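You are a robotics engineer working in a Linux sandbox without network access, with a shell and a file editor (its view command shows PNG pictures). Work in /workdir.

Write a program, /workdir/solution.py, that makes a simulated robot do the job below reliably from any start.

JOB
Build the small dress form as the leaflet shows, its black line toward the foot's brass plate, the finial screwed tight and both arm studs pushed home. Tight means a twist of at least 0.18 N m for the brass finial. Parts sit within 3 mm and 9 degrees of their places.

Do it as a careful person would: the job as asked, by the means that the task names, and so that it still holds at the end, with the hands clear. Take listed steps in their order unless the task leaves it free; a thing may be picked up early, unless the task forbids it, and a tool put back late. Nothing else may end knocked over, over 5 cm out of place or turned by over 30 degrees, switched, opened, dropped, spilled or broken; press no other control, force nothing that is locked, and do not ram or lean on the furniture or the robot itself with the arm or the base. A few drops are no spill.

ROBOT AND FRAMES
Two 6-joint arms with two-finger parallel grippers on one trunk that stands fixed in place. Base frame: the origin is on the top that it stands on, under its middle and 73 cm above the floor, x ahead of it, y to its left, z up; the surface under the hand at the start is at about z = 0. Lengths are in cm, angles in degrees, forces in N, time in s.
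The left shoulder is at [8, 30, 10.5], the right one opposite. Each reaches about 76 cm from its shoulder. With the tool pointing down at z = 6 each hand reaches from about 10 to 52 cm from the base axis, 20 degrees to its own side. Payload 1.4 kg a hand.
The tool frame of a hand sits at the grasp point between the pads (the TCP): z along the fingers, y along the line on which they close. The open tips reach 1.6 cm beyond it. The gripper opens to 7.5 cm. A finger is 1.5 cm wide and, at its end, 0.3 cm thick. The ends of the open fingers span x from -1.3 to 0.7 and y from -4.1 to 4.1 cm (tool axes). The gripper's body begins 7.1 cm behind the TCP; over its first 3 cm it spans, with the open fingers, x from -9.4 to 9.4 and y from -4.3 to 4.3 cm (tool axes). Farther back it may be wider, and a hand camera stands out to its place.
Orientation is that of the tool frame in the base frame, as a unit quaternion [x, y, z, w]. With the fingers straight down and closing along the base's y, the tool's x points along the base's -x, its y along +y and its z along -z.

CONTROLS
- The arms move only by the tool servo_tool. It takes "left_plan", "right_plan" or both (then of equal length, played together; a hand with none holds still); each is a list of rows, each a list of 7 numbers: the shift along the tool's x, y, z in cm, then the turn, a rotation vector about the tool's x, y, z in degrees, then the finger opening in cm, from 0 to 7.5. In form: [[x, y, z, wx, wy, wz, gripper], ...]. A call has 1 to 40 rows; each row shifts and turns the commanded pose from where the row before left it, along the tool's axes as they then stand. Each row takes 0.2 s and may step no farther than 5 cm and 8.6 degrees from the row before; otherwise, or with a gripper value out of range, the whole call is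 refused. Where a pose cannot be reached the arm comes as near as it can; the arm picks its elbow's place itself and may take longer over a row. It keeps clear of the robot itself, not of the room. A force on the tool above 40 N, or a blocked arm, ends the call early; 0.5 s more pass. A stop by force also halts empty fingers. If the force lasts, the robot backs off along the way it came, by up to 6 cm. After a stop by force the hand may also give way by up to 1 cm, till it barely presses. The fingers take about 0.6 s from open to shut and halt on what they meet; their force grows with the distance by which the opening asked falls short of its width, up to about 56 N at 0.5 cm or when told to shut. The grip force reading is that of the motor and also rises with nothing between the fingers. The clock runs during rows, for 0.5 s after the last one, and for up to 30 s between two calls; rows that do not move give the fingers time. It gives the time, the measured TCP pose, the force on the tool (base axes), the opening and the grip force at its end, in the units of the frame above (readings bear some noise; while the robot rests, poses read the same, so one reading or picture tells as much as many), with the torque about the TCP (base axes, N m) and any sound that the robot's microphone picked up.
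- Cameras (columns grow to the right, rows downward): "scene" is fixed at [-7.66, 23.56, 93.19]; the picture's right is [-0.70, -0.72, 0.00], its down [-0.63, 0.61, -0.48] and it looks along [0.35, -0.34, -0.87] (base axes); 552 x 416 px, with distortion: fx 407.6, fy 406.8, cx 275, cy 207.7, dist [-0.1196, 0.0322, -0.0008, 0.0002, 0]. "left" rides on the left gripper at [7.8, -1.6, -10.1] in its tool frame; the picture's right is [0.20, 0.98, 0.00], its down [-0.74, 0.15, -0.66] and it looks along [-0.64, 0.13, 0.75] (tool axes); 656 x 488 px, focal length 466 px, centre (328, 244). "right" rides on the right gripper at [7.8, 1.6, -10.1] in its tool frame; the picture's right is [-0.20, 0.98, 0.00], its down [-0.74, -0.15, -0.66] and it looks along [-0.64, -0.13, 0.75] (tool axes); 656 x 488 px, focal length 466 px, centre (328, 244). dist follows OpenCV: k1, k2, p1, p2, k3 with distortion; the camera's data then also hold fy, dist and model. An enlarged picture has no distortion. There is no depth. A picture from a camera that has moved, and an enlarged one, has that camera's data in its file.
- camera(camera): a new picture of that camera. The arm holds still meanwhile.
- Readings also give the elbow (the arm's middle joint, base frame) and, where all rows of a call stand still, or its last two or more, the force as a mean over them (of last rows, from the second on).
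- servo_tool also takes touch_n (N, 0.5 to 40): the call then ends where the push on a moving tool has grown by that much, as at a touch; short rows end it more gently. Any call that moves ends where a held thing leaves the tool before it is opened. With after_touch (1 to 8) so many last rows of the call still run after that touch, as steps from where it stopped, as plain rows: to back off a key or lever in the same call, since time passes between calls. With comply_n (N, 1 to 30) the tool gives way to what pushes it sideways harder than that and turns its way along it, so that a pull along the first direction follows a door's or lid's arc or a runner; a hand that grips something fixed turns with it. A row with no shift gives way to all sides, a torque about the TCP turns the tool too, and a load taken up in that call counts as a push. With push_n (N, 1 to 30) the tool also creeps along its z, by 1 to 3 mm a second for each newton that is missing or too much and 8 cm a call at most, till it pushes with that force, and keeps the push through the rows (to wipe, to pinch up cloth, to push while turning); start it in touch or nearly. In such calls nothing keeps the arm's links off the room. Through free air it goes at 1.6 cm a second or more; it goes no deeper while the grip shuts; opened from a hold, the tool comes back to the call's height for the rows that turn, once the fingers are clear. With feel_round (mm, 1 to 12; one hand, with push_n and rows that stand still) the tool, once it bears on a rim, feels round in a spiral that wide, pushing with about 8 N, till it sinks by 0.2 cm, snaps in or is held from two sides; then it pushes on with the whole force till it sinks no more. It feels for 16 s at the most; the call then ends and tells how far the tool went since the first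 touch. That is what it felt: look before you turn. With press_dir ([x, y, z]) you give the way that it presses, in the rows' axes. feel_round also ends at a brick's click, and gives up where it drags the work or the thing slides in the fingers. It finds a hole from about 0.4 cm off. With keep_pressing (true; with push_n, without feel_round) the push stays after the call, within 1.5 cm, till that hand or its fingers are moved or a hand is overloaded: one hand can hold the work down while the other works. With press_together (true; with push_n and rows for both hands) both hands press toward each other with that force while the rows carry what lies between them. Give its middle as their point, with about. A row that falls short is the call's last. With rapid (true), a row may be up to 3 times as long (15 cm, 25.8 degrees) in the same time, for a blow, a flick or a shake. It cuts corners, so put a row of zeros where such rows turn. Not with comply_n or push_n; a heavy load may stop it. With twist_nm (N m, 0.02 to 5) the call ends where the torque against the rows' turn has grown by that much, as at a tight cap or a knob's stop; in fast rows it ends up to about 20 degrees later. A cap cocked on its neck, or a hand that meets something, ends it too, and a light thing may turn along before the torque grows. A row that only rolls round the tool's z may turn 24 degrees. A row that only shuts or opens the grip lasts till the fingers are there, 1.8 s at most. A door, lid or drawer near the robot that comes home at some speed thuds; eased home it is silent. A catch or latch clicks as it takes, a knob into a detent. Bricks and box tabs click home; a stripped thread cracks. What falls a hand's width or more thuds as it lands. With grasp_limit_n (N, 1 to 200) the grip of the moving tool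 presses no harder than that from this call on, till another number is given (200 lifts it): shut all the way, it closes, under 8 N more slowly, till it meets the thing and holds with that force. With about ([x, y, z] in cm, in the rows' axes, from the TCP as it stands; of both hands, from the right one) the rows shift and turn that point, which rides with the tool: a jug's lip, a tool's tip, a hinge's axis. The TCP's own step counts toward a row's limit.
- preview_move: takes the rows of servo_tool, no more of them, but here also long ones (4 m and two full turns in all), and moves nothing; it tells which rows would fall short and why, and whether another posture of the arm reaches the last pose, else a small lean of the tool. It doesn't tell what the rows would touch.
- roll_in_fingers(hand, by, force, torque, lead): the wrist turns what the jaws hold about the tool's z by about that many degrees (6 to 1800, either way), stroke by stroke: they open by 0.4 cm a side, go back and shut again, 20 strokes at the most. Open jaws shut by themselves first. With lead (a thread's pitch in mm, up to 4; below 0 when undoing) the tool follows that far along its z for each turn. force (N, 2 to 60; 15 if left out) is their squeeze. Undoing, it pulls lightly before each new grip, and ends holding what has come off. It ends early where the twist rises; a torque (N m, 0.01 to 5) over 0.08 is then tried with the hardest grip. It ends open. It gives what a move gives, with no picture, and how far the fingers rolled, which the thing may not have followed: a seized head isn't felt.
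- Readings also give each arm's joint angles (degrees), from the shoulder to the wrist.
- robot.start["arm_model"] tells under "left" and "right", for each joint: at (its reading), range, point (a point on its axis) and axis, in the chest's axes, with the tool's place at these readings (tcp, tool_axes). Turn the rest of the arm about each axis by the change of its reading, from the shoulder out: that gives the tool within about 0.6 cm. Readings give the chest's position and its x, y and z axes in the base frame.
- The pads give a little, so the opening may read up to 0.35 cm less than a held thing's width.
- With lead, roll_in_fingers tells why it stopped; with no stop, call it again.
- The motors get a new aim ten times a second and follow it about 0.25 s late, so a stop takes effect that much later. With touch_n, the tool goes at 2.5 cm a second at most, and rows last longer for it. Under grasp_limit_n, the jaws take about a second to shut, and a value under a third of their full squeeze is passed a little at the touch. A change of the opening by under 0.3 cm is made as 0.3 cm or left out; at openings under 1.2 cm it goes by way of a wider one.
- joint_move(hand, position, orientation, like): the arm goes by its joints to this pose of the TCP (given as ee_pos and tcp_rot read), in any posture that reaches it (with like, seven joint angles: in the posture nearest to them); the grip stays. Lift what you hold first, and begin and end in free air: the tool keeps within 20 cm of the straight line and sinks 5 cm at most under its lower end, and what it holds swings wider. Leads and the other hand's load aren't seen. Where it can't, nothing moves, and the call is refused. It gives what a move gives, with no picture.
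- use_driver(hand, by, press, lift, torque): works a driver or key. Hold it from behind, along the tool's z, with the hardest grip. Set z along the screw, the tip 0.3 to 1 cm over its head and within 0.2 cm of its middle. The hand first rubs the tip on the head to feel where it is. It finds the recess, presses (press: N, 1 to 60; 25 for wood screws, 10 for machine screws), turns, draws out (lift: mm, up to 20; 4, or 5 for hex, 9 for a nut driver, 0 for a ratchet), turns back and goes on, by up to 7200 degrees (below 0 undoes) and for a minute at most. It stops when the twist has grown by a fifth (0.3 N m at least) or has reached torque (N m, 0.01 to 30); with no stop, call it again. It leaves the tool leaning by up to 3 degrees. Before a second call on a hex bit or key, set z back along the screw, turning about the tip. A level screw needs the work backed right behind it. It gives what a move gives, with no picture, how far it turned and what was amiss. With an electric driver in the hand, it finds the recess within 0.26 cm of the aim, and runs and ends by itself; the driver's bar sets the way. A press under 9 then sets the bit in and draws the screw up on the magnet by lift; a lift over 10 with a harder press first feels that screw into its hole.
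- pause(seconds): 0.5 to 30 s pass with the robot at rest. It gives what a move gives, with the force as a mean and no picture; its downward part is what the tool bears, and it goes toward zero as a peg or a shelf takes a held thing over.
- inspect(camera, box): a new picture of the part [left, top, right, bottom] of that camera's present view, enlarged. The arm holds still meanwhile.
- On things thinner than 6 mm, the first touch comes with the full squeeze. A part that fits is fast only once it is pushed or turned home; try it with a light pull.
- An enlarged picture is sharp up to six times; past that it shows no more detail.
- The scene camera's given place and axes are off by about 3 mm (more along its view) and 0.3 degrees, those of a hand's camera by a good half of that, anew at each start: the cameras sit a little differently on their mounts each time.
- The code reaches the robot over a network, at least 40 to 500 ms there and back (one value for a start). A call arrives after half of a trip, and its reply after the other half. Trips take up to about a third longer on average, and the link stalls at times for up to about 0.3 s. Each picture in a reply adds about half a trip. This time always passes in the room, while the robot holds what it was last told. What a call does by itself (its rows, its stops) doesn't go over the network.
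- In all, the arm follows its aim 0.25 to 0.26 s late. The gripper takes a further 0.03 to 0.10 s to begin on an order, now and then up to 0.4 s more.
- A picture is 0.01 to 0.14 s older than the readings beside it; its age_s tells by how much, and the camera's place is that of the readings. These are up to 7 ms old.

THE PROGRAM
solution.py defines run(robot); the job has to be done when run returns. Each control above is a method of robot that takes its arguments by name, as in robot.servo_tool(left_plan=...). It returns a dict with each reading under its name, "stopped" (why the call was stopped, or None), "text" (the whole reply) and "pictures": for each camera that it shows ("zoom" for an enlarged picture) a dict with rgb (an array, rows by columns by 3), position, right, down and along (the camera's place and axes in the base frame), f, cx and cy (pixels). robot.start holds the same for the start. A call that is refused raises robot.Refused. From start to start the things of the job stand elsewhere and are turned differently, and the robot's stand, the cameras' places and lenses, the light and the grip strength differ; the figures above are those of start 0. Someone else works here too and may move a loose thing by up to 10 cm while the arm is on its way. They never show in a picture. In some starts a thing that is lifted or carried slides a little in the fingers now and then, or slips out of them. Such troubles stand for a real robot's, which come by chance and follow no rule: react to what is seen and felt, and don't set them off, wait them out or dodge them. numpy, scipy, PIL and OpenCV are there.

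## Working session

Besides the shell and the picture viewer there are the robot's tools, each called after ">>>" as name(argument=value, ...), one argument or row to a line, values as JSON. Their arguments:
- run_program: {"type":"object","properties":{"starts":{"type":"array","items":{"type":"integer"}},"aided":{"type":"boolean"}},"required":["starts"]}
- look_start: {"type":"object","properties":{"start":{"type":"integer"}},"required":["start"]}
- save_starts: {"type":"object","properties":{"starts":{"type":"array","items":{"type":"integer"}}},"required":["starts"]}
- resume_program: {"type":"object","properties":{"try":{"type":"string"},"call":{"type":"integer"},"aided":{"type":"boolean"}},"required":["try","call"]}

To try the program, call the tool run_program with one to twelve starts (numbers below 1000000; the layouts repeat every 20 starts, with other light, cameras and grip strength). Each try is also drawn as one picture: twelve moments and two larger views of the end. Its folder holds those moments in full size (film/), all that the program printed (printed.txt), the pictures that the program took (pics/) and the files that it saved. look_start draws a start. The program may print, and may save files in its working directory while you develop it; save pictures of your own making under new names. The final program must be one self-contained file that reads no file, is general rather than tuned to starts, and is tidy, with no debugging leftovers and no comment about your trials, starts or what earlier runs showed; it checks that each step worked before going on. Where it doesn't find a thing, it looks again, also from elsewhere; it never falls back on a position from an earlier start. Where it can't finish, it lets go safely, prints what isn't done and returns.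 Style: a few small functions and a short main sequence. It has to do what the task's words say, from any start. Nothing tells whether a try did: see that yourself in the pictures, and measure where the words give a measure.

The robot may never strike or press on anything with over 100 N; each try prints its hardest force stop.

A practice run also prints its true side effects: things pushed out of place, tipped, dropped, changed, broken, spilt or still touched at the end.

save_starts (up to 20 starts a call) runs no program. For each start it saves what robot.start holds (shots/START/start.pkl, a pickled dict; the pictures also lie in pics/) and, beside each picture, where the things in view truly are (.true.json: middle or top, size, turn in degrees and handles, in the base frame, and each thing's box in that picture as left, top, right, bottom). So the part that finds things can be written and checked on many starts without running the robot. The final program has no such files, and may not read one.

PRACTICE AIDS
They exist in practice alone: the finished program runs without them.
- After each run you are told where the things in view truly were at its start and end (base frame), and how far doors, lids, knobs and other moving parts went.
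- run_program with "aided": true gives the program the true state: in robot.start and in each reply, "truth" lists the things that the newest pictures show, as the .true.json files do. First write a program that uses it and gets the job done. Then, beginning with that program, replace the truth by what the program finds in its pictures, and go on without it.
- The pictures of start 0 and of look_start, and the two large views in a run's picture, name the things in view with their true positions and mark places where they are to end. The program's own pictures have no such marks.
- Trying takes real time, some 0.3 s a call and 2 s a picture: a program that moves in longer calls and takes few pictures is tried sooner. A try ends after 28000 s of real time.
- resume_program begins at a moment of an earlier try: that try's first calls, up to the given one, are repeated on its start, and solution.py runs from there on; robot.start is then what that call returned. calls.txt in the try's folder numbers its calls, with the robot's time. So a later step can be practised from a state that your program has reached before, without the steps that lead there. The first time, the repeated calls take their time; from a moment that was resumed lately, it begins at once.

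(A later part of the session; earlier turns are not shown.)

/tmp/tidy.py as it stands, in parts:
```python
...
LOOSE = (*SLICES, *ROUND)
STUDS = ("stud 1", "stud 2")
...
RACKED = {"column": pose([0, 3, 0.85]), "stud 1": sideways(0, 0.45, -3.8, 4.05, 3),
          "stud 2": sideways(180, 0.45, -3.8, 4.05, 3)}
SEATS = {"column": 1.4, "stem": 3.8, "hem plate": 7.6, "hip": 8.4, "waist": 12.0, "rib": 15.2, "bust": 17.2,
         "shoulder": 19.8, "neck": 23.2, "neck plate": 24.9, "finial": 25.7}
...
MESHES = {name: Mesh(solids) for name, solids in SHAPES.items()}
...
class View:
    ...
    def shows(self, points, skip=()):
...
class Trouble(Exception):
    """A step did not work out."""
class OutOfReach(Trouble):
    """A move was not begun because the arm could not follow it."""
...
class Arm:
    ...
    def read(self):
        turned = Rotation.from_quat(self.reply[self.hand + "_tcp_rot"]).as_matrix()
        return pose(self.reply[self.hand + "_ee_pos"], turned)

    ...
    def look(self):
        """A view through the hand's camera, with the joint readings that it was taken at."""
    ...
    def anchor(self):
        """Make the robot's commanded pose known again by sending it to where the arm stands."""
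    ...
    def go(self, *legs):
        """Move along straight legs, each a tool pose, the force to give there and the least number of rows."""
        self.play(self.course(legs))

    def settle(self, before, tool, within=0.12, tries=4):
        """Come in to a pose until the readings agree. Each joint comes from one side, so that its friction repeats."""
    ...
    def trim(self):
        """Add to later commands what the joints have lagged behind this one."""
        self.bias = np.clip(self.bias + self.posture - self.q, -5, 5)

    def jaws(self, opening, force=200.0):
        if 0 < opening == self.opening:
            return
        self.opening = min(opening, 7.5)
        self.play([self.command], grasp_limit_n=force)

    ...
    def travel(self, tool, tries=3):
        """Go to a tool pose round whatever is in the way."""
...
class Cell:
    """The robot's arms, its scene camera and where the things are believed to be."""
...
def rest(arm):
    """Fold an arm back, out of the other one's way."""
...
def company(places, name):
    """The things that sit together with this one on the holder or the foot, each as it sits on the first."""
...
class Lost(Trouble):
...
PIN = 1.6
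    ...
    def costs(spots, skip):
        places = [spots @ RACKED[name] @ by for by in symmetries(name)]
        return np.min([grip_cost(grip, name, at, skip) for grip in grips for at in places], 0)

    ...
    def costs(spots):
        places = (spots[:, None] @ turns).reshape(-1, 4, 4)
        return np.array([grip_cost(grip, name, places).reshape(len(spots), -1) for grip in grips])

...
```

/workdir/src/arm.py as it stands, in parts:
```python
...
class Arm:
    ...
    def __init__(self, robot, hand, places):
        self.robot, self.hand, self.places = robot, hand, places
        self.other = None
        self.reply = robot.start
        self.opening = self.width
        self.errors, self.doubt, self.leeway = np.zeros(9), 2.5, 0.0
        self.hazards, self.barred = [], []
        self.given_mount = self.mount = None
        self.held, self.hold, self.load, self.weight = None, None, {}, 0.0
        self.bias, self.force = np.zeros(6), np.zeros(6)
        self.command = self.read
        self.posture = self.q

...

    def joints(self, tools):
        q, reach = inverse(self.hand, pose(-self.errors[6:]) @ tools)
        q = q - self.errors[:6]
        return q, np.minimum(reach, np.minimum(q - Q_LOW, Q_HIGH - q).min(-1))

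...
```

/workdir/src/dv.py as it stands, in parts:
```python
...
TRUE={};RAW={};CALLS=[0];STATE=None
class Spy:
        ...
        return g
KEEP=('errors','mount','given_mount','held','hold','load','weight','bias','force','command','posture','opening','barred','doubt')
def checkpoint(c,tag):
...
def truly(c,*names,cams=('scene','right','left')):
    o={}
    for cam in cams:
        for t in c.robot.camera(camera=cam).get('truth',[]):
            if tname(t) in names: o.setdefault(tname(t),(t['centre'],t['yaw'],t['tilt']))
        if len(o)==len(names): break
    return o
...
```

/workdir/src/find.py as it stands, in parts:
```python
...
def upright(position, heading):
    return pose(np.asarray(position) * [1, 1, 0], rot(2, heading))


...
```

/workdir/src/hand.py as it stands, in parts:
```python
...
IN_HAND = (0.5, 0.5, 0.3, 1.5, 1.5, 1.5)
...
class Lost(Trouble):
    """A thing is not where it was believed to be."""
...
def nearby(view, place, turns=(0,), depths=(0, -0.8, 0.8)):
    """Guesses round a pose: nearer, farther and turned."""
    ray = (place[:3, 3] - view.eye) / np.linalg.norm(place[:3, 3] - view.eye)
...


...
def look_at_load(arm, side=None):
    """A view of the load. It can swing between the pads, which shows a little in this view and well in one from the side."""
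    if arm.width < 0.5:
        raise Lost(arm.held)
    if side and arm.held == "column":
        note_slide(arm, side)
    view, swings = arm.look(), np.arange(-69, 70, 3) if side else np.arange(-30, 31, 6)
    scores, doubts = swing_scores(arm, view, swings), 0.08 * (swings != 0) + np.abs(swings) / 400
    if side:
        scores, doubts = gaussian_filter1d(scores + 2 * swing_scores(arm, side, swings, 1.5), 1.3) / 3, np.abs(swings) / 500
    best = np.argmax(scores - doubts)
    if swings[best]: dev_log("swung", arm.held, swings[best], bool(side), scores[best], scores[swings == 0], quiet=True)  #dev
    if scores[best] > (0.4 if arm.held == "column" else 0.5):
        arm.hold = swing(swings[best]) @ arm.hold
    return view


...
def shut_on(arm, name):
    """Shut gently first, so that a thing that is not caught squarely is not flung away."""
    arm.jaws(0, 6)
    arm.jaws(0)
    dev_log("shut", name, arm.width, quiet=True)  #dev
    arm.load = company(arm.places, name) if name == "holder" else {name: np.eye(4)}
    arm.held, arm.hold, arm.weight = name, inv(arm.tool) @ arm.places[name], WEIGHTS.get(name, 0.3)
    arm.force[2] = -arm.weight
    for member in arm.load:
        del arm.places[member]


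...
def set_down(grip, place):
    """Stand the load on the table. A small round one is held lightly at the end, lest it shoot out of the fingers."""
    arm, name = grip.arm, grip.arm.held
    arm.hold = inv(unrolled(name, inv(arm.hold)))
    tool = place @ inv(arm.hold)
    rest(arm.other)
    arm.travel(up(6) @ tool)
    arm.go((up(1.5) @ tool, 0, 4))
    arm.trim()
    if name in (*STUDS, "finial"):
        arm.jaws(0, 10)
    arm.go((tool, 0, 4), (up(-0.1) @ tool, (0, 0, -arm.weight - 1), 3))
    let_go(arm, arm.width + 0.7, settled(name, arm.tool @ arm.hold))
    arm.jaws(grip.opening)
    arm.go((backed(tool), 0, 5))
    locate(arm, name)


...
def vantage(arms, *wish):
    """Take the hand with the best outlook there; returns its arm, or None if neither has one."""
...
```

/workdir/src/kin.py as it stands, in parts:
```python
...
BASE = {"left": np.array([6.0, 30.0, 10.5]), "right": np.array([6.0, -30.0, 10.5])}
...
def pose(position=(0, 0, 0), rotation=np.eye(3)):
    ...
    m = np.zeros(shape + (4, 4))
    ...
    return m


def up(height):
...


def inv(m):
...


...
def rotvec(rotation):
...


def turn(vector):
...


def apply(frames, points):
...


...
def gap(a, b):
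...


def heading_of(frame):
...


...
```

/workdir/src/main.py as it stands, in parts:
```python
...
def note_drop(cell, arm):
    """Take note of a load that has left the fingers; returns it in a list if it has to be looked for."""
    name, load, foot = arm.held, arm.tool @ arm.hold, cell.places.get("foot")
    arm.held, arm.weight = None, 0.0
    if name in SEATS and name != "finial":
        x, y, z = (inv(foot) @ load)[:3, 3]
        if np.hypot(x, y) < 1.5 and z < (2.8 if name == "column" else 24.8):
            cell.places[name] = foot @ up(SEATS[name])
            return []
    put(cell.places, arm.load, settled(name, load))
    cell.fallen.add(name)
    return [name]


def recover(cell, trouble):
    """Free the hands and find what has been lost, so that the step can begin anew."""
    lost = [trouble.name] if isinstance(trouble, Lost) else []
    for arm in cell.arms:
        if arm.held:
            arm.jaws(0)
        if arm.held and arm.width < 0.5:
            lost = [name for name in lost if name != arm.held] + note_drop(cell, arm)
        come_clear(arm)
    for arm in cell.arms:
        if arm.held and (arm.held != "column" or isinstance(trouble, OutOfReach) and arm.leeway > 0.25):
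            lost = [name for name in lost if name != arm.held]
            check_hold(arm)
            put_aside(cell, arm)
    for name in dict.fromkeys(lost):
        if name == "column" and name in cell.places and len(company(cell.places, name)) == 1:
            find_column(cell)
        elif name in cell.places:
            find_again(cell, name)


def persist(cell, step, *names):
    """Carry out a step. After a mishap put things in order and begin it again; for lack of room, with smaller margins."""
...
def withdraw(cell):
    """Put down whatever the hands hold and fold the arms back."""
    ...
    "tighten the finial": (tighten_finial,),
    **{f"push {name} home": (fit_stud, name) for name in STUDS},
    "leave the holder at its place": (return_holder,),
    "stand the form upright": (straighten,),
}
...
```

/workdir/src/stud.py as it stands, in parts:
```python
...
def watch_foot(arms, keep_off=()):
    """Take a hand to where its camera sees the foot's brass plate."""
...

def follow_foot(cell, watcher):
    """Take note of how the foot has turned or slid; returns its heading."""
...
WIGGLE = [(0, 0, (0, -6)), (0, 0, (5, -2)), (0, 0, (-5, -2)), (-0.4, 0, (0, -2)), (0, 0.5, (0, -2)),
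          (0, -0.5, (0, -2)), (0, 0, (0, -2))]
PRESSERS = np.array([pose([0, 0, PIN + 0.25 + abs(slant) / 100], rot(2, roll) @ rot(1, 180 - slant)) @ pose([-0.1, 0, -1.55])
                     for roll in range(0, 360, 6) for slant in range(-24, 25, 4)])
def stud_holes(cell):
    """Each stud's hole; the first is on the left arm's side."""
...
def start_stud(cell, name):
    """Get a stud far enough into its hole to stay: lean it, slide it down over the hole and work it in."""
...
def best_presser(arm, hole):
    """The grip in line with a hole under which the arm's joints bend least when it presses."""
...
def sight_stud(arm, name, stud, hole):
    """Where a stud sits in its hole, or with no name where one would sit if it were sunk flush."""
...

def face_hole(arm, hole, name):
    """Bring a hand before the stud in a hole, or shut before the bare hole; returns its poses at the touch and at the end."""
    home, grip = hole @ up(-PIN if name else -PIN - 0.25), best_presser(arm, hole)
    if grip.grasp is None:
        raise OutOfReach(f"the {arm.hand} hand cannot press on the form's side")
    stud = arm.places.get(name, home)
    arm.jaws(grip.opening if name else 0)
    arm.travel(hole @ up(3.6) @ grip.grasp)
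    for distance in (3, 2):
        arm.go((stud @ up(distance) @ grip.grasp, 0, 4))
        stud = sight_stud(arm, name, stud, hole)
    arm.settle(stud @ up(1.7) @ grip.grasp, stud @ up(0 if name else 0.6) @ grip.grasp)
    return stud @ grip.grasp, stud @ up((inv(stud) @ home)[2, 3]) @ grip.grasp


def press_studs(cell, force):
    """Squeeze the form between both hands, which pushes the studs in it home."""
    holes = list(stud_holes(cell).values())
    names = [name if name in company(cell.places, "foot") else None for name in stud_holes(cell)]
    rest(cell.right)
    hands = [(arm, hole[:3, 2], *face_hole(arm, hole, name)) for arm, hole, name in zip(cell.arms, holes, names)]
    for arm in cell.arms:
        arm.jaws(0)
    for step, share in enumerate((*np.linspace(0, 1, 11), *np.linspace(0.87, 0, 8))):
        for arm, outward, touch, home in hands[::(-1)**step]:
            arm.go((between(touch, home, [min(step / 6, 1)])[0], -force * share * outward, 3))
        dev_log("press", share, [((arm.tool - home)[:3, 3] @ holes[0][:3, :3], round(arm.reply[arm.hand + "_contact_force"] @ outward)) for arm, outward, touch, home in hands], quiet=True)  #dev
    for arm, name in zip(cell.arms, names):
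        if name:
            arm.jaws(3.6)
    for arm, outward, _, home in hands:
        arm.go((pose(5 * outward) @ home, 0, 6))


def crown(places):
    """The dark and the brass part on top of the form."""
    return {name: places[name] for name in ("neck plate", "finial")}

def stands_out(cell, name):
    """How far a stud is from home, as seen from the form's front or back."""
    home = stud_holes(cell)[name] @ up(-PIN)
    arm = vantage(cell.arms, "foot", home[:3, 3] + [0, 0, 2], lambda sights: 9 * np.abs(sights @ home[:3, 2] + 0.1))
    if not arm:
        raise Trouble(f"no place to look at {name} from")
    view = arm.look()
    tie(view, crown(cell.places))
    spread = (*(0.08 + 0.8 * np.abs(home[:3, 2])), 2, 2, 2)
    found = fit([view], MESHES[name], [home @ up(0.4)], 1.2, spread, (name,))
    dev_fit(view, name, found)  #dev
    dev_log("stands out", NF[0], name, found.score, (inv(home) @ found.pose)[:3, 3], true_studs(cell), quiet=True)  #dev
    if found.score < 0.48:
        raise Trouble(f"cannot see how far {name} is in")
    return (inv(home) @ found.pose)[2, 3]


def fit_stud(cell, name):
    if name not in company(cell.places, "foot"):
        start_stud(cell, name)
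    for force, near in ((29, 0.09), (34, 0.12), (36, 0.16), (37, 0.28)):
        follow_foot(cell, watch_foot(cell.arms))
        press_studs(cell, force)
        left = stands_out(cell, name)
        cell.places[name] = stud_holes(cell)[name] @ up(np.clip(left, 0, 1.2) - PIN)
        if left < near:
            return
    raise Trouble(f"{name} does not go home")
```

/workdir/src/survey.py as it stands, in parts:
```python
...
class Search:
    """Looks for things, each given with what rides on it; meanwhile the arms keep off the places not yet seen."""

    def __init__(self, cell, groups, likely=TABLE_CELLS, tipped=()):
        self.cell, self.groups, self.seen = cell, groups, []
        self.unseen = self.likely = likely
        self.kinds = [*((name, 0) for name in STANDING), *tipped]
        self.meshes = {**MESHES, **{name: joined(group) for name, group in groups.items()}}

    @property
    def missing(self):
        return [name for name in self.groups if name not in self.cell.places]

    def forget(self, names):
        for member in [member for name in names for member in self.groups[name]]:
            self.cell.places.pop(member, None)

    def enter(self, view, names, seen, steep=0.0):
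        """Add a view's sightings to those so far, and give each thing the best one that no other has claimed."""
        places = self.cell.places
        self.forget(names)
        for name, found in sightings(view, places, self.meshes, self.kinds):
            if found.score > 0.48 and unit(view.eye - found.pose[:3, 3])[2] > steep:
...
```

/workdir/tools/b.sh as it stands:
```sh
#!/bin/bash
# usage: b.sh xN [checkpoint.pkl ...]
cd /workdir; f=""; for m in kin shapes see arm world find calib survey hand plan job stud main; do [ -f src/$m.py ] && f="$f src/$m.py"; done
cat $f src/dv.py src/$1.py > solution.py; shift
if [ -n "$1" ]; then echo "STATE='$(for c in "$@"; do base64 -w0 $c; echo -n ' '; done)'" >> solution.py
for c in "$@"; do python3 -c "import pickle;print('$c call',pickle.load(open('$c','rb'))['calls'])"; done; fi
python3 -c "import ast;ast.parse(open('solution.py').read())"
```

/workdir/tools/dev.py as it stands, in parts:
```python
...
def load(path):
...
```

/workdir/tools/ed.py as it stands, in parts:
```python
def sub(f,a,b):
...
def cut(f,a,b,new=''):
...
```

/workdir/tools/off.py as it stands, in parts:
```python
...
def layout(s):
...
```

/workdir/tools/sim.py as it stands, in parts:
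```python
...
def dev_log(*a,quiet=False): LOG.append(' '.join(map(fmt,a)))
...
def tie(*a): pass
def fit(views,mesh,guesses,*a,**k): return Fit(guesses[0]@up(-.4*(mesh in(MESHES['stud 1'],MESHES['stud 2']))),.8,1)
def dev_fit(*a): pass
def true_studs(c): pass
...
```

View /workdir/v/a.png

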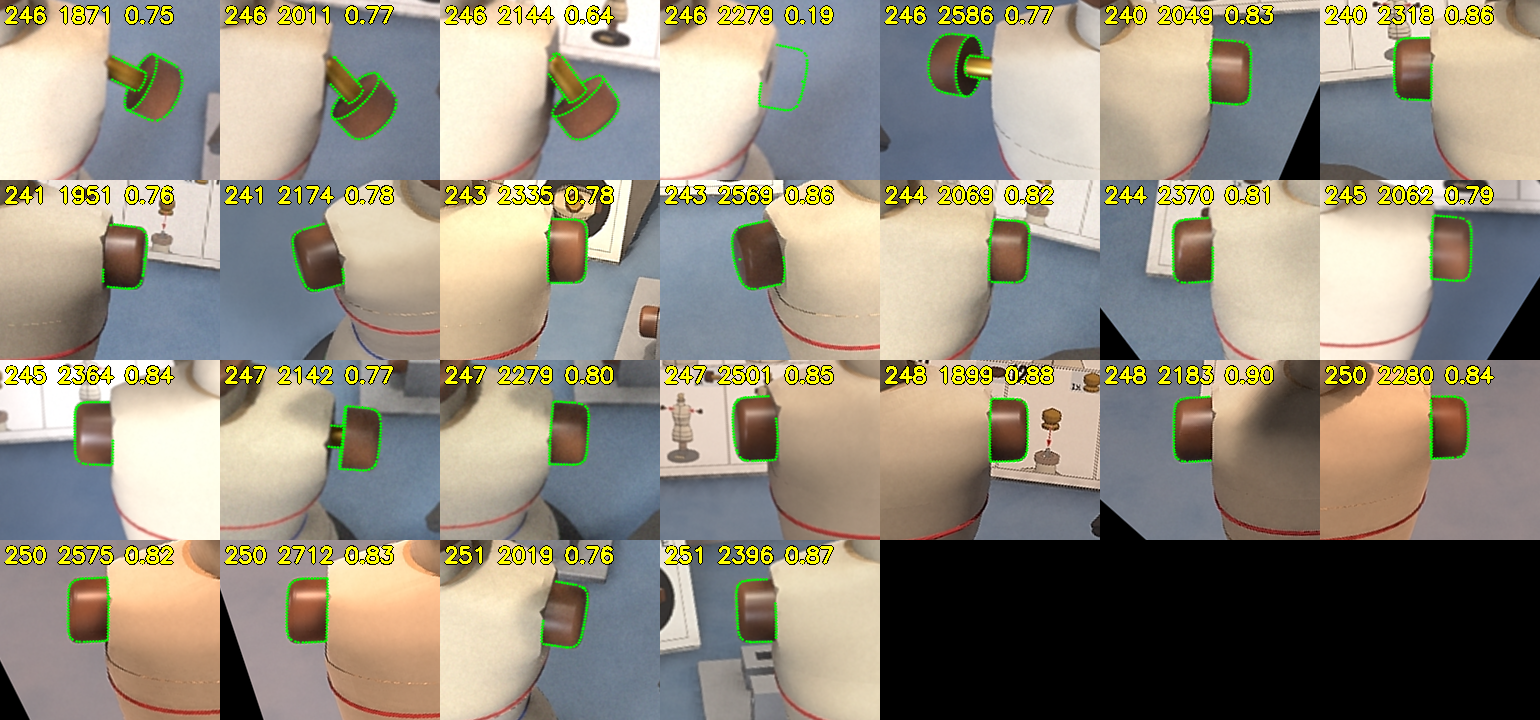

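```bash
cd /workdir && cat src/world.py; sed -n 1,30p runs/066_start246/calls.txt | cut -c1-200; python3 - <<'E'
import re
L=open('/workdir/runs/066_start246/calls.txt').read().split('\n')
print(len(L))
for i,l in enumerate(L[1640:1725]): print(l[:130])
E
cat runs/066_start246/printed.txt; ls runs/066_start246
```

```text
# ---------------------------------------------------------------- the work cell

MAST = np.array([(-0.3 * max(z - 8, 0), 0, z, 5.5 if z < 9 else 3) for z in range(2, 66, 3)])
TABLE_CELLS = np.array([(x, y, 1.0) for x in range(2, 69, 6) for y in range(-66, 67, 6)
                        if 7 < np.hypot(x - 6, abs(y) - 30) < 64 and np.hypot(x, y) > 6])


class Cell:
    """The robot's arms, its scene camera and where the things are believed to be."""

    def __init__(self, robot):
        self.robot, self.places = robot, {}
        self.top, self.holder_place, self.fallen, self.twists = None, None, set(), []
        self.left, self.right = self.arms = [Arm(robot, hand, self.places) for hand in ("left", "right")]
        self.left.other, self.right.other = self.right, self.left
        self.scene = View(robot.camera(camera="scene")["pictures"]["scene"], self.blocked)

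    def blocked(self, eye, points, skip):
        hidden = near_sight_lines(eye, points, MAST[:, :3], MAST[:, 3]).any(0)
        return hidden | self.left.hides(eye, points) | self.right.hides(eye, points) | behind_things(
            self.places, eye, points, skip)

    def overview(self, points, zoom=5):
        """One large scene picture, put together from enlarged tiles round the points at one exposure."""
        wide = View(self.robot.camera(camera="scene")["pictures"]["scene"], self.blocked)
        size, view = np.array(wide.rgb.shape[1::-1]), copy(wide)
        view.f, view.centre, view.bend = zoom * view.f, 0.56 * zoom * size, (0, 0)
        view.rgb = np.zeros((*(2 * view.centre[::-1]).astype(int), 3), np.uint8)
        around = (points[:, None] + [(x, y, z) for x in (-6, 6) for y in (-6, 6) for z in (-1, 3)]).reshape(-1, 3)
        for tile in np.unique(wide.project(around[wide.frames(around)]) // (size / zoom), axis=0):
            corners = np.clip([tile * size / zoom - 9, (tile + 1) * size / zoom + 9], 0, size).astype(int)
            part = View(self.robot.inspect(camera="scene", box=corners.ravel().tolist())["pictures"]["zoom"])
            pixels = RANDOM.uniform(0.1, 0.9, (2000, 2)) * size
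            before = sample(wide.rgb, wide.project(part.on_level(pixels, 0)))
            gain = np.median((before + 1.0) / (sample(part.rgb, pixels) + 1.0), 0)
            ratio = view.f / part.f
            cv2.warpAffine((part.rgb * gain).clip(0, 255).astype(np.uint8),
                           np.c_[ratio * np.eye(2), view.centre - ratio * part.centre],
                           view.rgb.shape[1::-1], view.rgb, borderMode=cv2.BORDER_TRANSPARENT)
        return view


def rise(arm):
    """Straight up from the start pose with narrow fingers, as tall things may stand close by."""
    arm.opening, start, azimuth = 1.0, arm.aim, arm.posture[0]
    pivot, tilts, legs = apply(start, [0.6, 0, -8])[0], np.arange(0, 60, 0.5), []
    for height in range(2, 21, 2):
        swings = rot(2, azimuth) @ rot(1, -tilts) @ rot(2, -azimuth)
        tools = pose(pivot + [0, 0, height], swings) @ pose(-pivot) @ start
        legs.append((tools[np.argmax(arm.joints(tools)[1] > 2)], 0, 1))
    arm.go(*legs)


def stand_aside(arm, eye, points):
    """Take a high posture that hides few of the points from the eye."""
    outward = 1 if arm.hand == "left" else -1
    postures = np.array([(outward * yaw, *bends, 0, 0) for yaw in range(0, 136, 15)
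                         for bends in ((-72, 150, 5), (-45, 105, 15), (-20, 110, 60), (20, 70, 70), (45, 75, 0))], float)
    postures = postures[arm.room(postures) > 3]
    hidden = [arm.hides(eye, points, q).sum() + np.abs(q - arm.posture).max() / 100 for q in postures]
    if hidden:
        arm.travel(arm.tool_at(postures[np.argmin(hidden)]))


def rest(arm):
    """Fold an arm back, out of the other one's way."""
    outward = 1 if arm.hand == "left" else -1
    postures = np.array([(outward * yaw, -50, 120, 10, 0, 0) for yaw in (25, 45, 5, 70, -10, 100, 125)], float)
    posture = postures[np.argmax(arm.room(postures, alone=True) > 4)]
    if np.abs(posture - arm.posture).max() > 5:
        arm.travel(arm.tool_at(posture))
1 0.2 s camera
2 0.5 s camera
3 1.4 s camera
4 1.7 s inspect
5 2.0 s inspect
6 2.3 s inspect
7 2.7 s inspect
8 3.0 s inspect
9 3.4 s inspect
10 3.7 s inspect
11 4.1 s inspect
12 4.5 s inspect
13 4.8 s inspect
14 5.2 s inspect
15 5.5 s inspect
16 5.9 s inspect
17 6.3 s inspect
18 6.6 s inspect
19 7.0 s inspect
20 7.3 s inspect
21 7.7 s inspect
22 38.7 s joint_move
23 38.9 s preview_move
24 42.0 s servo_tool
25 43.0 s joint_move
26 43.2 s preview_move
27 46.3 s servo_tool
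28 46.7 s preview_move
29 49.8 s servo_tool
30 50.1 s preview_move
2612
1641 2217.7 s preview_move
1642 2223.6 s servo_tool
1643 2223.9 s preview_move
1644 2226.6 s servo_tool
1645 2226.9 s preview_move
1646 2232.4 s servo_tool
1647 2232.6 s preview_move
1648 2234.6 s servo_tool
1649 2234.8 s camera
1650 2235.2 s camera
1651 2241.5 s preview_move
1652 2242.8 s servo_tool
1653 2243.0 s preview_move
1654 2245.3 s servo_tool
1655 2245.5 s preview_move
1656 2247.8 s servo_tool
1657 2248.1 s preview_move
1658 2253.6 s servo_tool
1659 2253.8 s preview_move
1660 2260.2 s servo_tool
1661 2260.4 s preview_move
1662 2262.6 s servo_tool
1663 2262.8 s preview_move
1664 2264.9 s servo_tool
1665 2265.1 s preview_move
1666 2266.7 s servo_tool
1667 2266.9 s preview_move
1668 2273.3 s servo_tool
1669 2273.5 s preview_move
1670 2275.6 s servo_tool
1671 2275.8 s preview_move
1672 2278.0 s servo_tool
1673 2278.2 s preview_move
1674 2279.8 s servo_tool
1675 2280.0 s preview_move
1676 2281.3 s servo_tool
1677 2281.6 s preview_move
1678 2282.7 s servo_tool
1679 2282.9 s preview_move
1680 2284.0 s servo_tool
1681 2284.2 s preview_move
1682 2286.1 s servo_tool
1683 2286.9 s preview_move
1684 2292.2 s servo_tool
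1685 2292.4 s preview_move
1686 2295.0 s servo_tool
1687 2295.2 s camera
1688 2296.0 s preview_move
1689 2297.3 s servo_tool
1690 2297.7 s preview_move
1691 2305.4 s servo_tool
1692 2305.7 s preview_move
1693 2307.3 s servo_tool
1694 2307.5 s camera
1695 2307.9 s preview_move
1696 2309.4 s servo_tool
1697 2309.7 s camera
1698 2310.1 s preview_move
1699 2311.5 s servo_tool
1700 2311.7 s preview_move
1701 2314.0 s servo_tool
1702 2314.2 s preview_move
1703 2316.5 s servo_tool
1704 2316.8 s preview_move
1705 2317.7 s servo_tool
1706 2317.9 s preview_move
1707 2323.5 s servo_tool
1708 2323.7 s preview_move
1709 2325.2 s servo_tool
1710 2325.6 s camera
1711 2326.2 s preview_move
1712 2327.7 s servo_tool
1713 2327.9 s camera
1714 2328.7 s preview_move
1715 2330.2 s servo_tool
1716 2330.4 s preview_move
1717 2332.8 s servo_tool
1718 2333.0 s preview_move
1719 2335.3 s servo_tool
1720 2335.6 s preview_move
1721 2337.9 s servo_tool
1722 2338.1 s preview_move
1723 2339.2 s servo_tool
1724 2339.4 s preview_move
1725 2340.5 s servo_tool
Done: find the parts.
Done: place the foot.
Done: set the column.
Done: thread the stem.
Done: thread the hem plate.
Done: thread the hip.
Done: thread the waist.
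Done: thread the rib.
Done: thread the bust.
Done: thread the shoulder.
Done: thread the neck.
Done: thread the neck plate.
Done: start the finial.
Done: tighten the finial.
Mishap: cannot see how far stud 1 is in.
Mishap: cannot see how far stud 1 is in.
Mishap: cannot see how far stud 1 is in.
Done: push stud 1 home.
Mishap: the stud 1 is not where it was.
Done: push stud 2 home.
Done: leave the holder at its place.
Done: stand the form upright.
The dress form is built.
cal.pkl
calls.txt
film
film.png
pics
printed.txt
solution.py
```

```bash
cd /workdir && grep -n "def company" -A22 src/*.py | head -40; grep -n "def find_again" -A45 src/survey.py src/find.py src/plan.py | cut -d- -f3- | head -90; grep -n "set_down" src/*.py | grep -v "^src/[xe]"; grep -n "fit\b\|bare_hole\|triangulate\|stands_out\|sight_stud" tools/sim.py | head -20; grep -n "^def gap" -A6 src/kin.py; grep -n "^def middle_of" -A5 src/find.py
```

```text
src/survey.py:120:def company(places, name):
src/survey.py-121-    """The things that sit together with this one on the holder or the foot, each as it sits on the first."""
src/survey.py-122-    group = [name]
src/survey.py-123-    for carrier, members in (("holder", RACKED), ("foot", (*SEATS, *STUDS))):
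src/survey.py-124-        if carrier in places:
src/survey.py-125-            offsets = {other: (places[other] - places[carrier])[:3, 3] for other in members if other in places}
src/survey.py-126-            riders = [other for other, (x, y, z) in offsets.items()
src/survey.py-127-                      if np.hypot(x, y) < 5.8 and z > (0.6 if other == "column" and pitch_of(places[other]) < 45 else 3.2)]
src/survey.py-128-            group = [carrier, *riders] if name in (carrier, *riders) else group
src/survey.py-129-    return {member: inv(places[group[0]]) @ places[member] for member in group}
src/survey.py-130-
src/survey.py-131-
src/survey.py-132-def put(places, group, place):
src/survey.py-133-    places.update({member: place @ at for member, at in group.items()})
src/survey.py-134-
src/survey.py-135-
src/survey.py-136-def find_again(cell, name):
src/survey.py-137-    """Look for a thing that has left its place, nearby first."""
src/survey.py-138-    group = company(cell.places, name)
src/survey.py-139-    name, before = next(iter(group)), {member: cell.places[member] for member in group}
src/survey.py-140-    tipped = [(name, pitch) for pitch in PITCHES[name] if 0 < pitch < 180 + (name in (*cell.fallen, *STUDS))]
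src/survey.py-141-    try:
src/survey.py-142-        for near, looks in ((before[name][:3, 3] * [1, 1, 0] + NEIGHBOURHOOD, 6), (TABLE_CELLS, 20)):
src/survey.py:136:def find_again(cell, name):
    """Look for a thing that has left its place, nearby first."""
    group = company(cell.places, name)
    name, before = next(iter(group)), {member: cell.places[member] for member in group}
    tipped = [(name, pitch) for pitch in PITCHES[name] if 0 < pitch < 180 + (name in (*cell.fallen, *STUDS))]
    try:
        for near, looks in ((before[name][:3, 3] * [1, 1, 0] + NEIGHBOURHOOD, 6), (TABLE_CELLS, 20)):
            for arm in cell.arms:
                stand_aside(arm, cell.scene.eye, near)
            hunt = Search(cell, {name: group}, near, tipped)
            hunt.forget([name])
            hunt.from_above()
            hunt.from_hands(looks)
            if not hunt.missing:
                if pitch_of(cell.places[name]) > 45:
                    cell.fallen.add(name)
                if name == "holder" and name not in cell.fallen:
                    cell.holder_place = cell.places[name]
                dev_log("found again", name, cell.places[name][:3, 3], pitch_of(cell.places[name]))  #dev
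                return
        raise Missing(f"cannot find the {name}")
    finally:
        cell.places.update({**before, **cell.places})
        for arm in cell.arms:
            arm.hazards = []
src/hand.py:245:def set_down(grip, place):
src/main.py:181:            return set_down(grip, spots[costs.argmin()])
src/plan.py:199:            set_down(*move)
44:def triangulate(*a): return np.eye(4)
46:def fit(views,mesh,guesses,*a,**k): return Fit(guesses[0]@up(-.4*(mesh in(MESHES['stud 1'],MESHES['stud 2']))),.8,1)
47:def dev_fit(*a): pass
81:def bare_hole(v,h,l=0): return None
87:def triangulate(*a,**k): return np.eye(4)
78:def gap(a, b):
79-    step = inv(a) @ b
80-    return np.linalg.norm(step[..., :3, 3], axis=-1), np.linalg.norm(rotvec(step), axis=-1)
81-
82-
83-def heading_of(frame):
84-    return np.degrees(np.arctan2(frame[..., 1, 0], frame[..., 0, 0]))
40:def middle_of(name, place):
41-    return apply(place, [0, 0, np.mean(BLOCKS[name][0][5:])])[0]
42-
43-
44-def resting(name, position, heading, pitch):
45-    """The pose of a thing that touches the table, with its middle over a position."""
```

```bash
cd /workdir && cat > /tmp/e1.py <<'E'
exec(open('tools/ed.py').read())
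# --- dropped loads
sub('arm','''        self.held, self.hold, self.load, self.weight = None, None, {}, 0.0
''','''        self.held, self.hold, self.load, self.weight, self.girth = None, None, {}, 0.0, 0.0
''')
sub('arm','''    def joints(self, tools):''','''    @property
    def dropped(self):
        """Whether the load has left the fingers. Over the form they may then have shut on the column."""
        return self.width < max(0.5, 0.6 * self.girth * (self.held in LOOSE))

    def joints(self, tools):''')
sub('hand','''    if arm.width < 0.5:
        raise Lost(arm.held)
    if side''','''    if arm.dropped:
        raise Lost(arm.held)
    if side''')
sub('hand','''    arm.force[2] = -arm.weight
''','''    arm.force[2], arm.girth = -arm.weight, arm.width
''')
sub('hand','''def set_down(grip, place):
    """Stand the load on the table. A small round one is held lightly at the end, lest it shoot out of the fingers."""
''','''def set_down(grip, place, lightly=False):
    """Stand the load on the table. One that is held badly is held lightly at the end, lest it shoot out of the fingers."""
''')
sub('hand','''    if name in (*STUDS, "finial"):
        arm.jaws(0, 10)''','''    if lightly:
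        arm.jaws(0, 10)''')
sub('main','return set_down(grip, spots[costs.argmin()])','return set_down(grip, spots[costs.argmin()], name in (*STUDS, "finial"))')
sub('main','''    arm.held, arm.weight = None, 0.0
    if name in SEATS and name != "finial":''','''    arm.held, arm.weight = None, 0.0
    arm.anchor()
    arm.jaws(arm.width + 1.5)
    if name in SEATS and name != "finial":''')
sub('main','''def recover(cell, trouble):''','''def slid_down(cell, name):
    """Look whether a part that was dropped over the column has slid down to its seat, and take note of that."""
    if name not in LOOSE[:-1] or gap(cell.places["foot"], cell.places[name])[0] > 4:
        return False
    seat = cell.places["foot"] @ up(SEATS[name])
    arm = vantage(cell.arms, "foot", apply(seat, [(0, 0, -3), (0, 0, 7)]), lambda sights: 4 * np.abs(sights @ seat[:3, 0]))
    if not arm:
        return False
    view = arm.look()
    found = fit([view], MESHES[name], nearby(view, seat), 1.2, IN_HAND, (name,))
    dev_fit(view, name, found)  #dev
    dev_log("slid down", NF[0], name, found.score, found.seen, (found.pose - seat)[:3, 3])  #dev
    if found.score > 0.55:
        cell.places[name] = seat
        cell.fallen.discard(name)
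    return found.score > 0.55


def recover(cell, trouble):''')
sub('main','if arm.held and arm.width < 0.5:','if arm.held and arm.dropped:')
sub('main','''        elif name in cell.places:
            find_again''','''        elif name in cell.places and not slid_down(cell, name):
            find_again''')
sub('main','''for name in STUDS},
''','''for name in STUDS},
    "check both studs": (check_studs,),
''')
# --- studs
sub('stud','''PRESSERS =''','''# How a stud can sit in its hole: straight, or askew on its tip.
SITTINGS = np.array([*up(-np.linspace(0.55, PIN, 4)),
                     *(pose(rotation=turn([aside, droop, 0])) @ up(-0.3) for droop in range(0, 61, 12) for aside in (-24, 0, 24))])
PRESSERS =''')
cut('stud','def face_hole(','def press_studs(','''def face_hole(arm, hole, name):
    """Bring a hand round the stud in a hole, or shut before the bare hole; returns its poses there and at the end."""
    def at_head(distance):
        return pose(apply(seen, [0, 0, 2.2])[0], hole[:3, :3]) @ up(distance - 2.2) @ grip.grasp

    home, grip = hole @ up(-PIN if name else -PIN - 0.25), best_presser(arm, hole)
    if grip.grasp is None:
        raise OutOfReach(f"the {arm.hand} hand cannot press on the form's side")
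    seen = stud = arm.places.get(name, home)
    arm.hold = inv(grip.grasp)
    arm.jaws(grip.opening if name else 0)
    arm.travel(hole @ up(3.6) @ grip.grasp)
    for distance in (3, 2):
        arm.go((at_head(distance), 0, 4))
        seen = sight_stud(arm, name, seen, hole)
    arm.settle(at_head(1.7), at_head(0 if name else 0.6))
    return at_head(0), home @ pose([*(inv(hole) @ (seen - stud))[:2, 3], 0]) @ grip.grasp


def coax(arm, name, hole):
    """Lift a stud that hangs by its tip into line with its hole and work it further in."""
    rest(arm.other)
    leg = partial(stud_leg, arm, face_hole(arm, hole, name)[1] @ arm.hold @ up(PIN))
    arm.jaws(0, 6)
    dev_log("coax", arm.width, true_studs(arm))  #dev
    arm.go(leg(-0.4, -0.2, push=1, rows=10))
    arm.jaws(0, 20)
    dev_log(" lifted", arm.width, true_studs(arm))  #dev
    arm.go(*[leg(-1.5, *way, 3) for way in WIGGLE], leg(-1.1, push=0.5))
    arm.go((arm.tool, 0, 3))
    dev_log(" worked", arm.width, true_studs(arm))  #dev
    arm.jaws(3.6)
    arm.go((pose(4 * hole[:3, 2]) @ arm.aim, 0, 6))


''')
cut('stud','def stands_out(',None,'''def stands_out(cell, name):
    """How far a stud's head is from home, as seen from the form's front or back; infinite if no stud shows."""
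    follow_foot(cell, watch_foot(cell.arms))
    hole = stud_holes(cell)[name]
    arm = vantage(cell.arms, "foot", apply(hole, [-2, 0, -PIN]), lambda sights: 9 * np.abs(sights @ hole[:3, 2] + 0.1))
    if not arm:
        raise Trouble(f"no place to look at {name} from")
    view = arm.look()
    tie(view, crown(cell.places))
    found = fit([view], MESHES[name], hole @ SITTINGS, 0.35, (*(0.1 + 0.2 * np.abs(hole[:3, 2])), 4, 4, 4), (name,))
    left, askew = (inv(hole) @ found.pose @ up(PIN))[2, 3], found.pose[:3, 2] @ hole[:3, 2] < np.cos(np.radians(10))
    dev_fit(view, name, found)  #dev
    dev_log("stands out", NF[0], name, found.score, (inv(hole) @ found.pose @ up(PIN))[:3, 3], rotvec(inv(hole) @ found.pose)[:2], true_studs(cell))  #dev
    if found.score < 0.5:
        return np.inf
    cell.places[name] = found.pose if askew and left > 0.3 else hole @ up(max(left, 0) - PIN)
    return left


def align_stud(cell, name):
    """See to it that a stud sits straight, and deep enough to be pressed; returns how far it is from home."""
    for most in (0.95, 1.3, 1.3, 1.3):
        left, holes = stands_out(cell, name), stud_holes(cell)
        if gap(holes[name], cell.places[name])[1] < 1 and not most < left < np.inf:
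            return left
        coax(cell.arms[list(holes).index(name)], name, holes[name])
    raise Trouble(f"{name} hangs askew in its hole")


def fit_stud(cell, name):
    if name not in company(cell.places, "foot"):
        start_stud(cell, name)
    for force, near in ((29, 0.1), (34, 0.1), (36, 0.13), (37, 0.16)):
        if align_stud(cell, name) < near:
            return
        press_studs(cell, force)
    if stands_out(cell, name) > 0.28:
        raise Trouble(f"{name} does not go home")


def check_studs(cell):
    for name in STUDS:
        if name not in company(cell.places, "foot") or stands_out(cell, name) > 0.25:
            fit_stud(cell, name)
''')
sub('dv',"KEEP=('errors',","KEEP=('girth','errors',")
E
python3 /tmp/e1.py; cat tools/ed.py; sed -n 35,100p tools/sim.py; python3 -c "
import json;print(open('/workdir/runs/066_start246/calls.txt').read()[-100:])"
```

```text
def sub(f,a,b):
    f='/workdir/src/'+f+'.py';s=open(f).read();assert a in s,(f,a);open(f,'w').write(s.replace(a,b))
def cut(f,a,b,new=''):
    f='/workdir/src/'+f+'.py';s=open(f).read();i=s.index(a);j=s.index(b,i+1) if b else len(s);open(f,'w').write(s[:i]+new+s[j:])
class FV: eye=np.zeros(3)
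def locate(arm,name):
    v=FV();v.eye=(arm.tool@arm.mount)[:3,3];return v
def line_vote(view,name,place): return 1 if place is SIMC[-1].places[name] else -1
SIMC=[];_sc=simcell
def simcell(T): SIMC.append(_sc(T));return SIMC[-1]
def line_up(arm,mouth): return mouth
def locate(arm,name,spread=None,e=None):
    v=FV();v.eye=(arm.tool@arm.mount)[:3,3];return v
def triangulate(*a): return np.eye(4)
def tie(*a): pass
def fit(views,mesh,guesses,*a,**k): return Fit(guesses[0]@up(-.4*(mesh in(MESHES['stud 1'],MESHES['stud 2']))),.8,1)
def dev_fit(*a): pass
def true_studs(c): pass
def keep_track(c): pass
def survey(c): pass
Arm.look=lambda a:None
LEAN=[0]
def lean_from_above(c):
    for a in c.arms: stand_aside(a,c.scene.eye,apply(c.places['foot'],[(0,0,27),(0,0,1)]))
    LEAN[0]+=1;return np.array([LEAN[0]%2,0,0.])
_rp=Kin.reply
def _reply(s):
    r=_rp(s);s.n=getattr(s,'n',0)+1
    for h in BASE:
        r[h+'_moment']=[0,0,.6];r[h+'_contact_force']=np.zeros(3)
        a=getattr(getattr(s,'cell',None),h,None)
        if a and a.held in STUDS and abs((a.aim@a.hold)[2,3]-21.08)>.9 and abs((a.aim@a.hold)[2,3]-21.08)<1.1: r[h+'_ee_pos']=r[h+'_ee_pos']-[0,0,(a.aim@a.hold)[2,3]-21.08]
    return r
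Kin.reply=_reply
def simrun(s):
    c=simcell(layout(s));c.holes=None;j=json.load(open(f'/workdir/shots/{s}/pics/000_scene.json'));c.scene=View(dict(pickle.load(open(f'/workdir/shots/{s}/start.pkl','rb'))['pictures']['scene']),c.blocked);LOG.clear();T=[]
    for title,step in STEPS.items():
        t=time.time()
        for k in range(3):
            try:
                if k: recover(c,Trouble())
                step[0](c,*step[1:]);break
            except Trouble as e:
                import traceback;print('  ',s,title,'FAIL',e,[f.name for f in traceback.extract_tb(e.__traceback__)[1:]])
        else: break
        T.append(round(time.time()-t))
    print(s,[l for l in LOG if l.startswith(('site','NO','drag','pin'))],'moves',' '.join(l.split()[1] for l in LOG if l.startswith('move')),'t',round(c.robot.t),'cpu',T[1:2],sum(T));return c
del STEPS['find the parts']
Arm.bent=lambda a,q,f:forward(a.hand,q)
def both_views(arm,side_on=False): return None,None
def bare_hole(v,h,l=0): return None
def look_over(c,n): return pitch_of(c.places[n])
_sc2=simcell
def simcell(T):
    c=_sc2(T);c.fallen=set();c.twists=[];c.holder_place=T.get('holder');return c
def line_up(arm,mouth,*e): return mouth
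def triangulate(*a,**k): return np.eye(4)
def undo_swing(arm,least): return False
def lean_from_sides(c): return None
 3369.8 s preview_move
2609 3373.3 s servo_tool
2610 3373.5 s preview_move
2611 3375.6 s servo_tool
```

```bash
cd /workdir && python3 - <<'E'
exec(open('/workdir/tools/rec.py').read())
import base64
cal=pickle.load(open('runs/066_start246/cal.pkl','rb'));L=layout(6)
blob=base64.b64encode(pickle.dumps((cal,L))).decode()
open('src/x30.py','w').write(f'''MAXT=6
BLOB='{blob}'
def rebuilt(robot):
    import base64
    cal,L=pickle.loads(base64.b64decode(BLOB));r=Spy(robot);c=Cell(r)
    for a,d in zip(c.arms,cal): a.__dict__.update(d);a.anchor()
    truly(c,'foot','holder');foot=upright(TRUE['foot'][:3,3],heading_of(TRUE['foot']));H=upright(TRUE['holder'][:3,3],heading_of(TRUE['holder']))
    c.places.update({{'leaflet':L['leaflet'],'holder':H,'stud 2':H@RACKED['stud 2'],'foot':foot,**{{n:foot@up(z) for n,z in SEATS.items()}}}})
    c.places['stud 1']=stud_holes(c)['stud 1']@up(-.4);c.holder_place=H
    c.top=cv2.convexHull(np.array([p[:2,3] for p in L.values()]+[b[:2] for b in BASE.values()],'f4'))
    dev_log('rebuilt',foot[:3,3],heading_of(foot),H[:3,3],heading_of(H),true_studs(c));return c
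''')
open('src/x31.py','w').write(open('src/x30.py').read()+'''
def run(robot):
    c=rebuilt(robot)
    persist(c,fit_stud,'stud 1');persist(c,fit_stud,'stud 2');persist(c,check_studs);withdraw(c)
''')
E
tools/b.sh x31
```

```text
(no output)
```

>>> resume_program(
  try="066_start246",
  call=1682,
  aided=true,
)

```text
start 246: the program ran to its end; ended at 3379 s after 965 calls; force stops 0; side effects: none; picture: runs/067_start246/film.png
truly, at the start (base frame, cm): black foot middle [33.3, 13.4, 1.7], turned -73.0 degrees; column middle [32.0, -12.0, 13.5], turned -90.0 degrees; turned stem middle [35.8, 0.0, 1.9], turned 169.0 degrees; hem plate middle [10.8, 11.1, 0.4], turned -137.0 degrees; hip section middle [51.5, 43.2, 1.8], turned 142.0 degrees; waist section middle [14.2, -14.1, 1.6], turned 105.0 degrees; rib section middle [47.7, 13.3, 1.0], turned -12.0 degrees; bust section middle [18.0, 22.6, 1.3], turned -52.0 degrees; shoulder section middle [28.3, 36.4, 1.7], turned -163.0 degrees; neck section middle [41.8, -17.4, 0.9], turned -55.0 degrees; neck plate middle [33.2, -31.9, 0.4], turned 100.0 degrees; arm stud middle [25.1, -10.1, 4.0], turned 90.0 degrees; arm stud middle [25.2, -13.9, 4.0], turned 90.0 degrees; brass finial middle [41.4, -2.7, 1.4], turned 65.0 degrees; parts holder middle [29.0, -12.0, 2.5], turned -90.0 degrees; dress form leaflet middle [63.5, 10.7, 13.3], turned -91.0 degrees
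truly, at the end (base frame, cm): black foot middle [20.1, 2.0, 1.7], turned -85.0 degrees; turned stem middle [20.2, 2.1, 5.7], turned 158.0 degrees; hem plate middle [20.3, 2.2, 8.0], turned -86.0 degrees; hip section middle [20.6, 2.2, 10.2], turned -86.0 degrees; waist section middle [20.6, 2.2, 13.6], turned -84.0 degrees; rib section middle [20.4, 2.3, 16.2], turned -85.0 degrees; bust section middle [20.3, 2.4, 18.5], turned -84.0 degrees; shoulder section middle [20.6, 2.4, 21.4], turned -84.0 degrees; neck section middle [20.9, 2.5, 24.0], turned -38.0 degrees; neck plate middle [20.9, 2.6, 25.2], turned 118.0 degrees; arm stud middle [20.4, 6.2, 21.0], turned -176.0 degrees; arm stud middle [21.2, -1.4, 21.1], turned -171.0 degrees; brass finial middle [20.9, 2.6, 27.0], turned 13.0 degrees
tands out 4 stud 1 0.71 [ 0.57 -0.11  1.25] [ 2.68 26.53] ([(5.02, 0.06, -0.7, 117)], [19.5, 2.6, 21.4], 2)
coax 2.22 ([(4.92, 0.07, -0.7, 117)], [19.6, 2.6, 21.4], 2)
 lifted 2.18 ([(5.03, 0.16, -0.6, 114)], [19.5, 2.6, 21.4], 2)
 worked 2.18 ([(5.02, 0.06, -0.6, 114)], [19.9, 3.2, 21.6], 4)
stands out 12 stud 1 0.70 [ 0.81 -0.04  0.96] [-5.64 25.05] ([(4.94, 0.27, -1.0, 114)], [20.3, 1.4, 21.5], 3)
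coax 2.20 ([(4.94, 0.27, -1.0, 114)], [20.3, 1.4, 21.5], 3)
 lifted 2.18 ([(5.04, 0.26, -0.7, 110)], [20.2, 2.4, 21.5], 2)
 worked 2.18 ([(5.05, 0.36, -0.6, 110)], [20.2, 3.0, 21.5], 3)
stands out 20 stud 1 0.76 [ 0.61 -0.07  0.99] [-5.02 21.27] ([(4.95, 0.37, -0.9, 110)], [19.7, 1.3, 21.4], 2)
coax 2.16 ([(5.05, 0.36, -0.8, 109)], [19.7, 1.5, 21.4], 2)
 lifted 2.16 ([(5.04, 0.26, -0.6, 105)], [19.6, 2.3, 21.4], 1)
 worked 2.00 ([(5.07, 0.37, -0.2, 92)], [19.7, 2.7, 21.4], 2)
stands out 28 stud 1 0.68 [0.06 0.02 1.16] [-2.28 -2.5 ] ([(4.97, 0.38, -0.4, 94)], [19.7, 2.0, 21.4], 0)
stands out 38 stud 1 0.76 [ 0.08 -0.07  0.2 ] [-3.44  1.93] ([(4.17, 0.22, -0.4, 92)], [20.4, 2.1, 21.4], 2)
stands out 48 stud 1 0.82 [ 0.03 -0.05 -0.13] [-4.13  1.6 ] ([(3.78, 0.15, -0.4, 90)], [20.4, 2.1, 21.4], 2)
stands out 70 stud 2 0.77 [ 0.47 -0.04  1.14] [-0.28 16.45] ([(-4.95, 0.08, -0.5, 106), (3.76, 0.11, -0.5, 92)], [20.5, 1.4, 21.4], 3)
coax 2.07 ([(-4.95, 0.08, -0.5, 106)], [20.5, 1.4, 21.4], 3)
 lifted 2.02 ([(-5.03, 0.19, -0.6, 105)], [20.1, 1.9, 21.4], 1)
 worked 1.98 ([(-5.01, 0.21, -0.4, 102)], [20.2, 1.3, 21.4], 2)
stands out 78 stud 2 0.74 [0.22 0.16 1.15] [ 1.6  11.45] ([(-5.01, 0.21, -0.6, 104), (3.75, 0.14, -0.4, 90)], [20.0, 2.0, 21.4], 0)
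coax 2.07 ([(-5.01, 0.21, -0.6, 103)], [20.0, 2.0, 21.4], 0)
 lifted 2.02 ([(-5.0, 0.31, -0.6, 101)], [19.8, 2.2, 21.4], 1)
 worked 1.98 ([(-4.9, 0.3, -0.4, 99)], [20.0, 1.6, 21.4], 1)
stands out 86 stud 2 0.76 [0.09 0.13 1.12] [4.59 7.52] ([(-4.9, 0.3, -0.5, 100), (3.84, 0.13, -0.4, 90)], [20.0, 2.0, 21.4], 0)
stands out 98 stud 2 0.78 [0.16 0.08 0.66] [3.13 5.  ] ([(-4.6, 0.26, -0.4, 94), (3.84, 0.13, -0.4, 90)], [20.6, 2.0, 21.4], 2)
stands out 110 stud 2 0.87 [ 0.12  0.22 -0.16] [0.74 1.64] ([(-3.8, 0.2, -0.4, 91), (3.84, 0.2, -0.3, 89)], [20.6, 2.4, 21.4], 2)
stands out 114 stud 1 0.78 [ 0.03  0.   -0.03] [-0.6  -0.22] ([(-3.8, 0.2, -0.4, 91), (3.84, 0.2, -0.3, 89)], [20.6, 2.4, 21.4], 2)
stands out 118 stud 2 0.86 [ 0.13  0.12 -0.19] [-0.26  0.47] ([(-3.8, 0.2, -0.4, 91), (3.84, 0.2, -0.3, 89)], [20.6, 2.4, 21.4], 2)
```

```bash
cd /workdir && cat > /tmp/e2.py <<'E'
exec(open('tools/ed.py').read())
sub('stud','''    arm.go(leg(-0.4, -0.2, push=1, rows=10))
    arm.jaws(0, 20)
    dev_log(" lifted", arm.width, true_studs(arm))  #dev
''','''    for rows in (8, 4, 4):
        arm.go(leg(-0.6, -0.1, push=1, rows=rows))
        dev_log(" lifted", (inv(arm.aim @ arm.hold) @ arm.tool @ arm.hold)[:3, 3], arm.width, true_studs(arm))  #dev
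        arm.trim()
''')
sub('stud','''"""Lift a stud that hangs by its tip into line with its hole and work it further in."""''','''"""Lift a stud that hangs askew into line with its hole, in a grip so light that it pivots."""''')
cut('stud','def align_stud(','def fit_stud(','''def align_stud(cell, name):
    """See to it that a stud sits straight, as a press would knock it out otherwise; returns how far it is from home."""
    for _ in range(5):
        left, holes = stands_out(cell, name), stud_holes(cell)
        if gap(holes[name], cell.places[name])[1] < 1:
            return left
        coax(cell.arms[list(holes).index(name)], name, holes[name])
    raise Trouble(f"{name} hangs askew in its hole")


''')
E
python3 /tmp/e2.py && tools/b.sh x31
```

```text
(no output)
```

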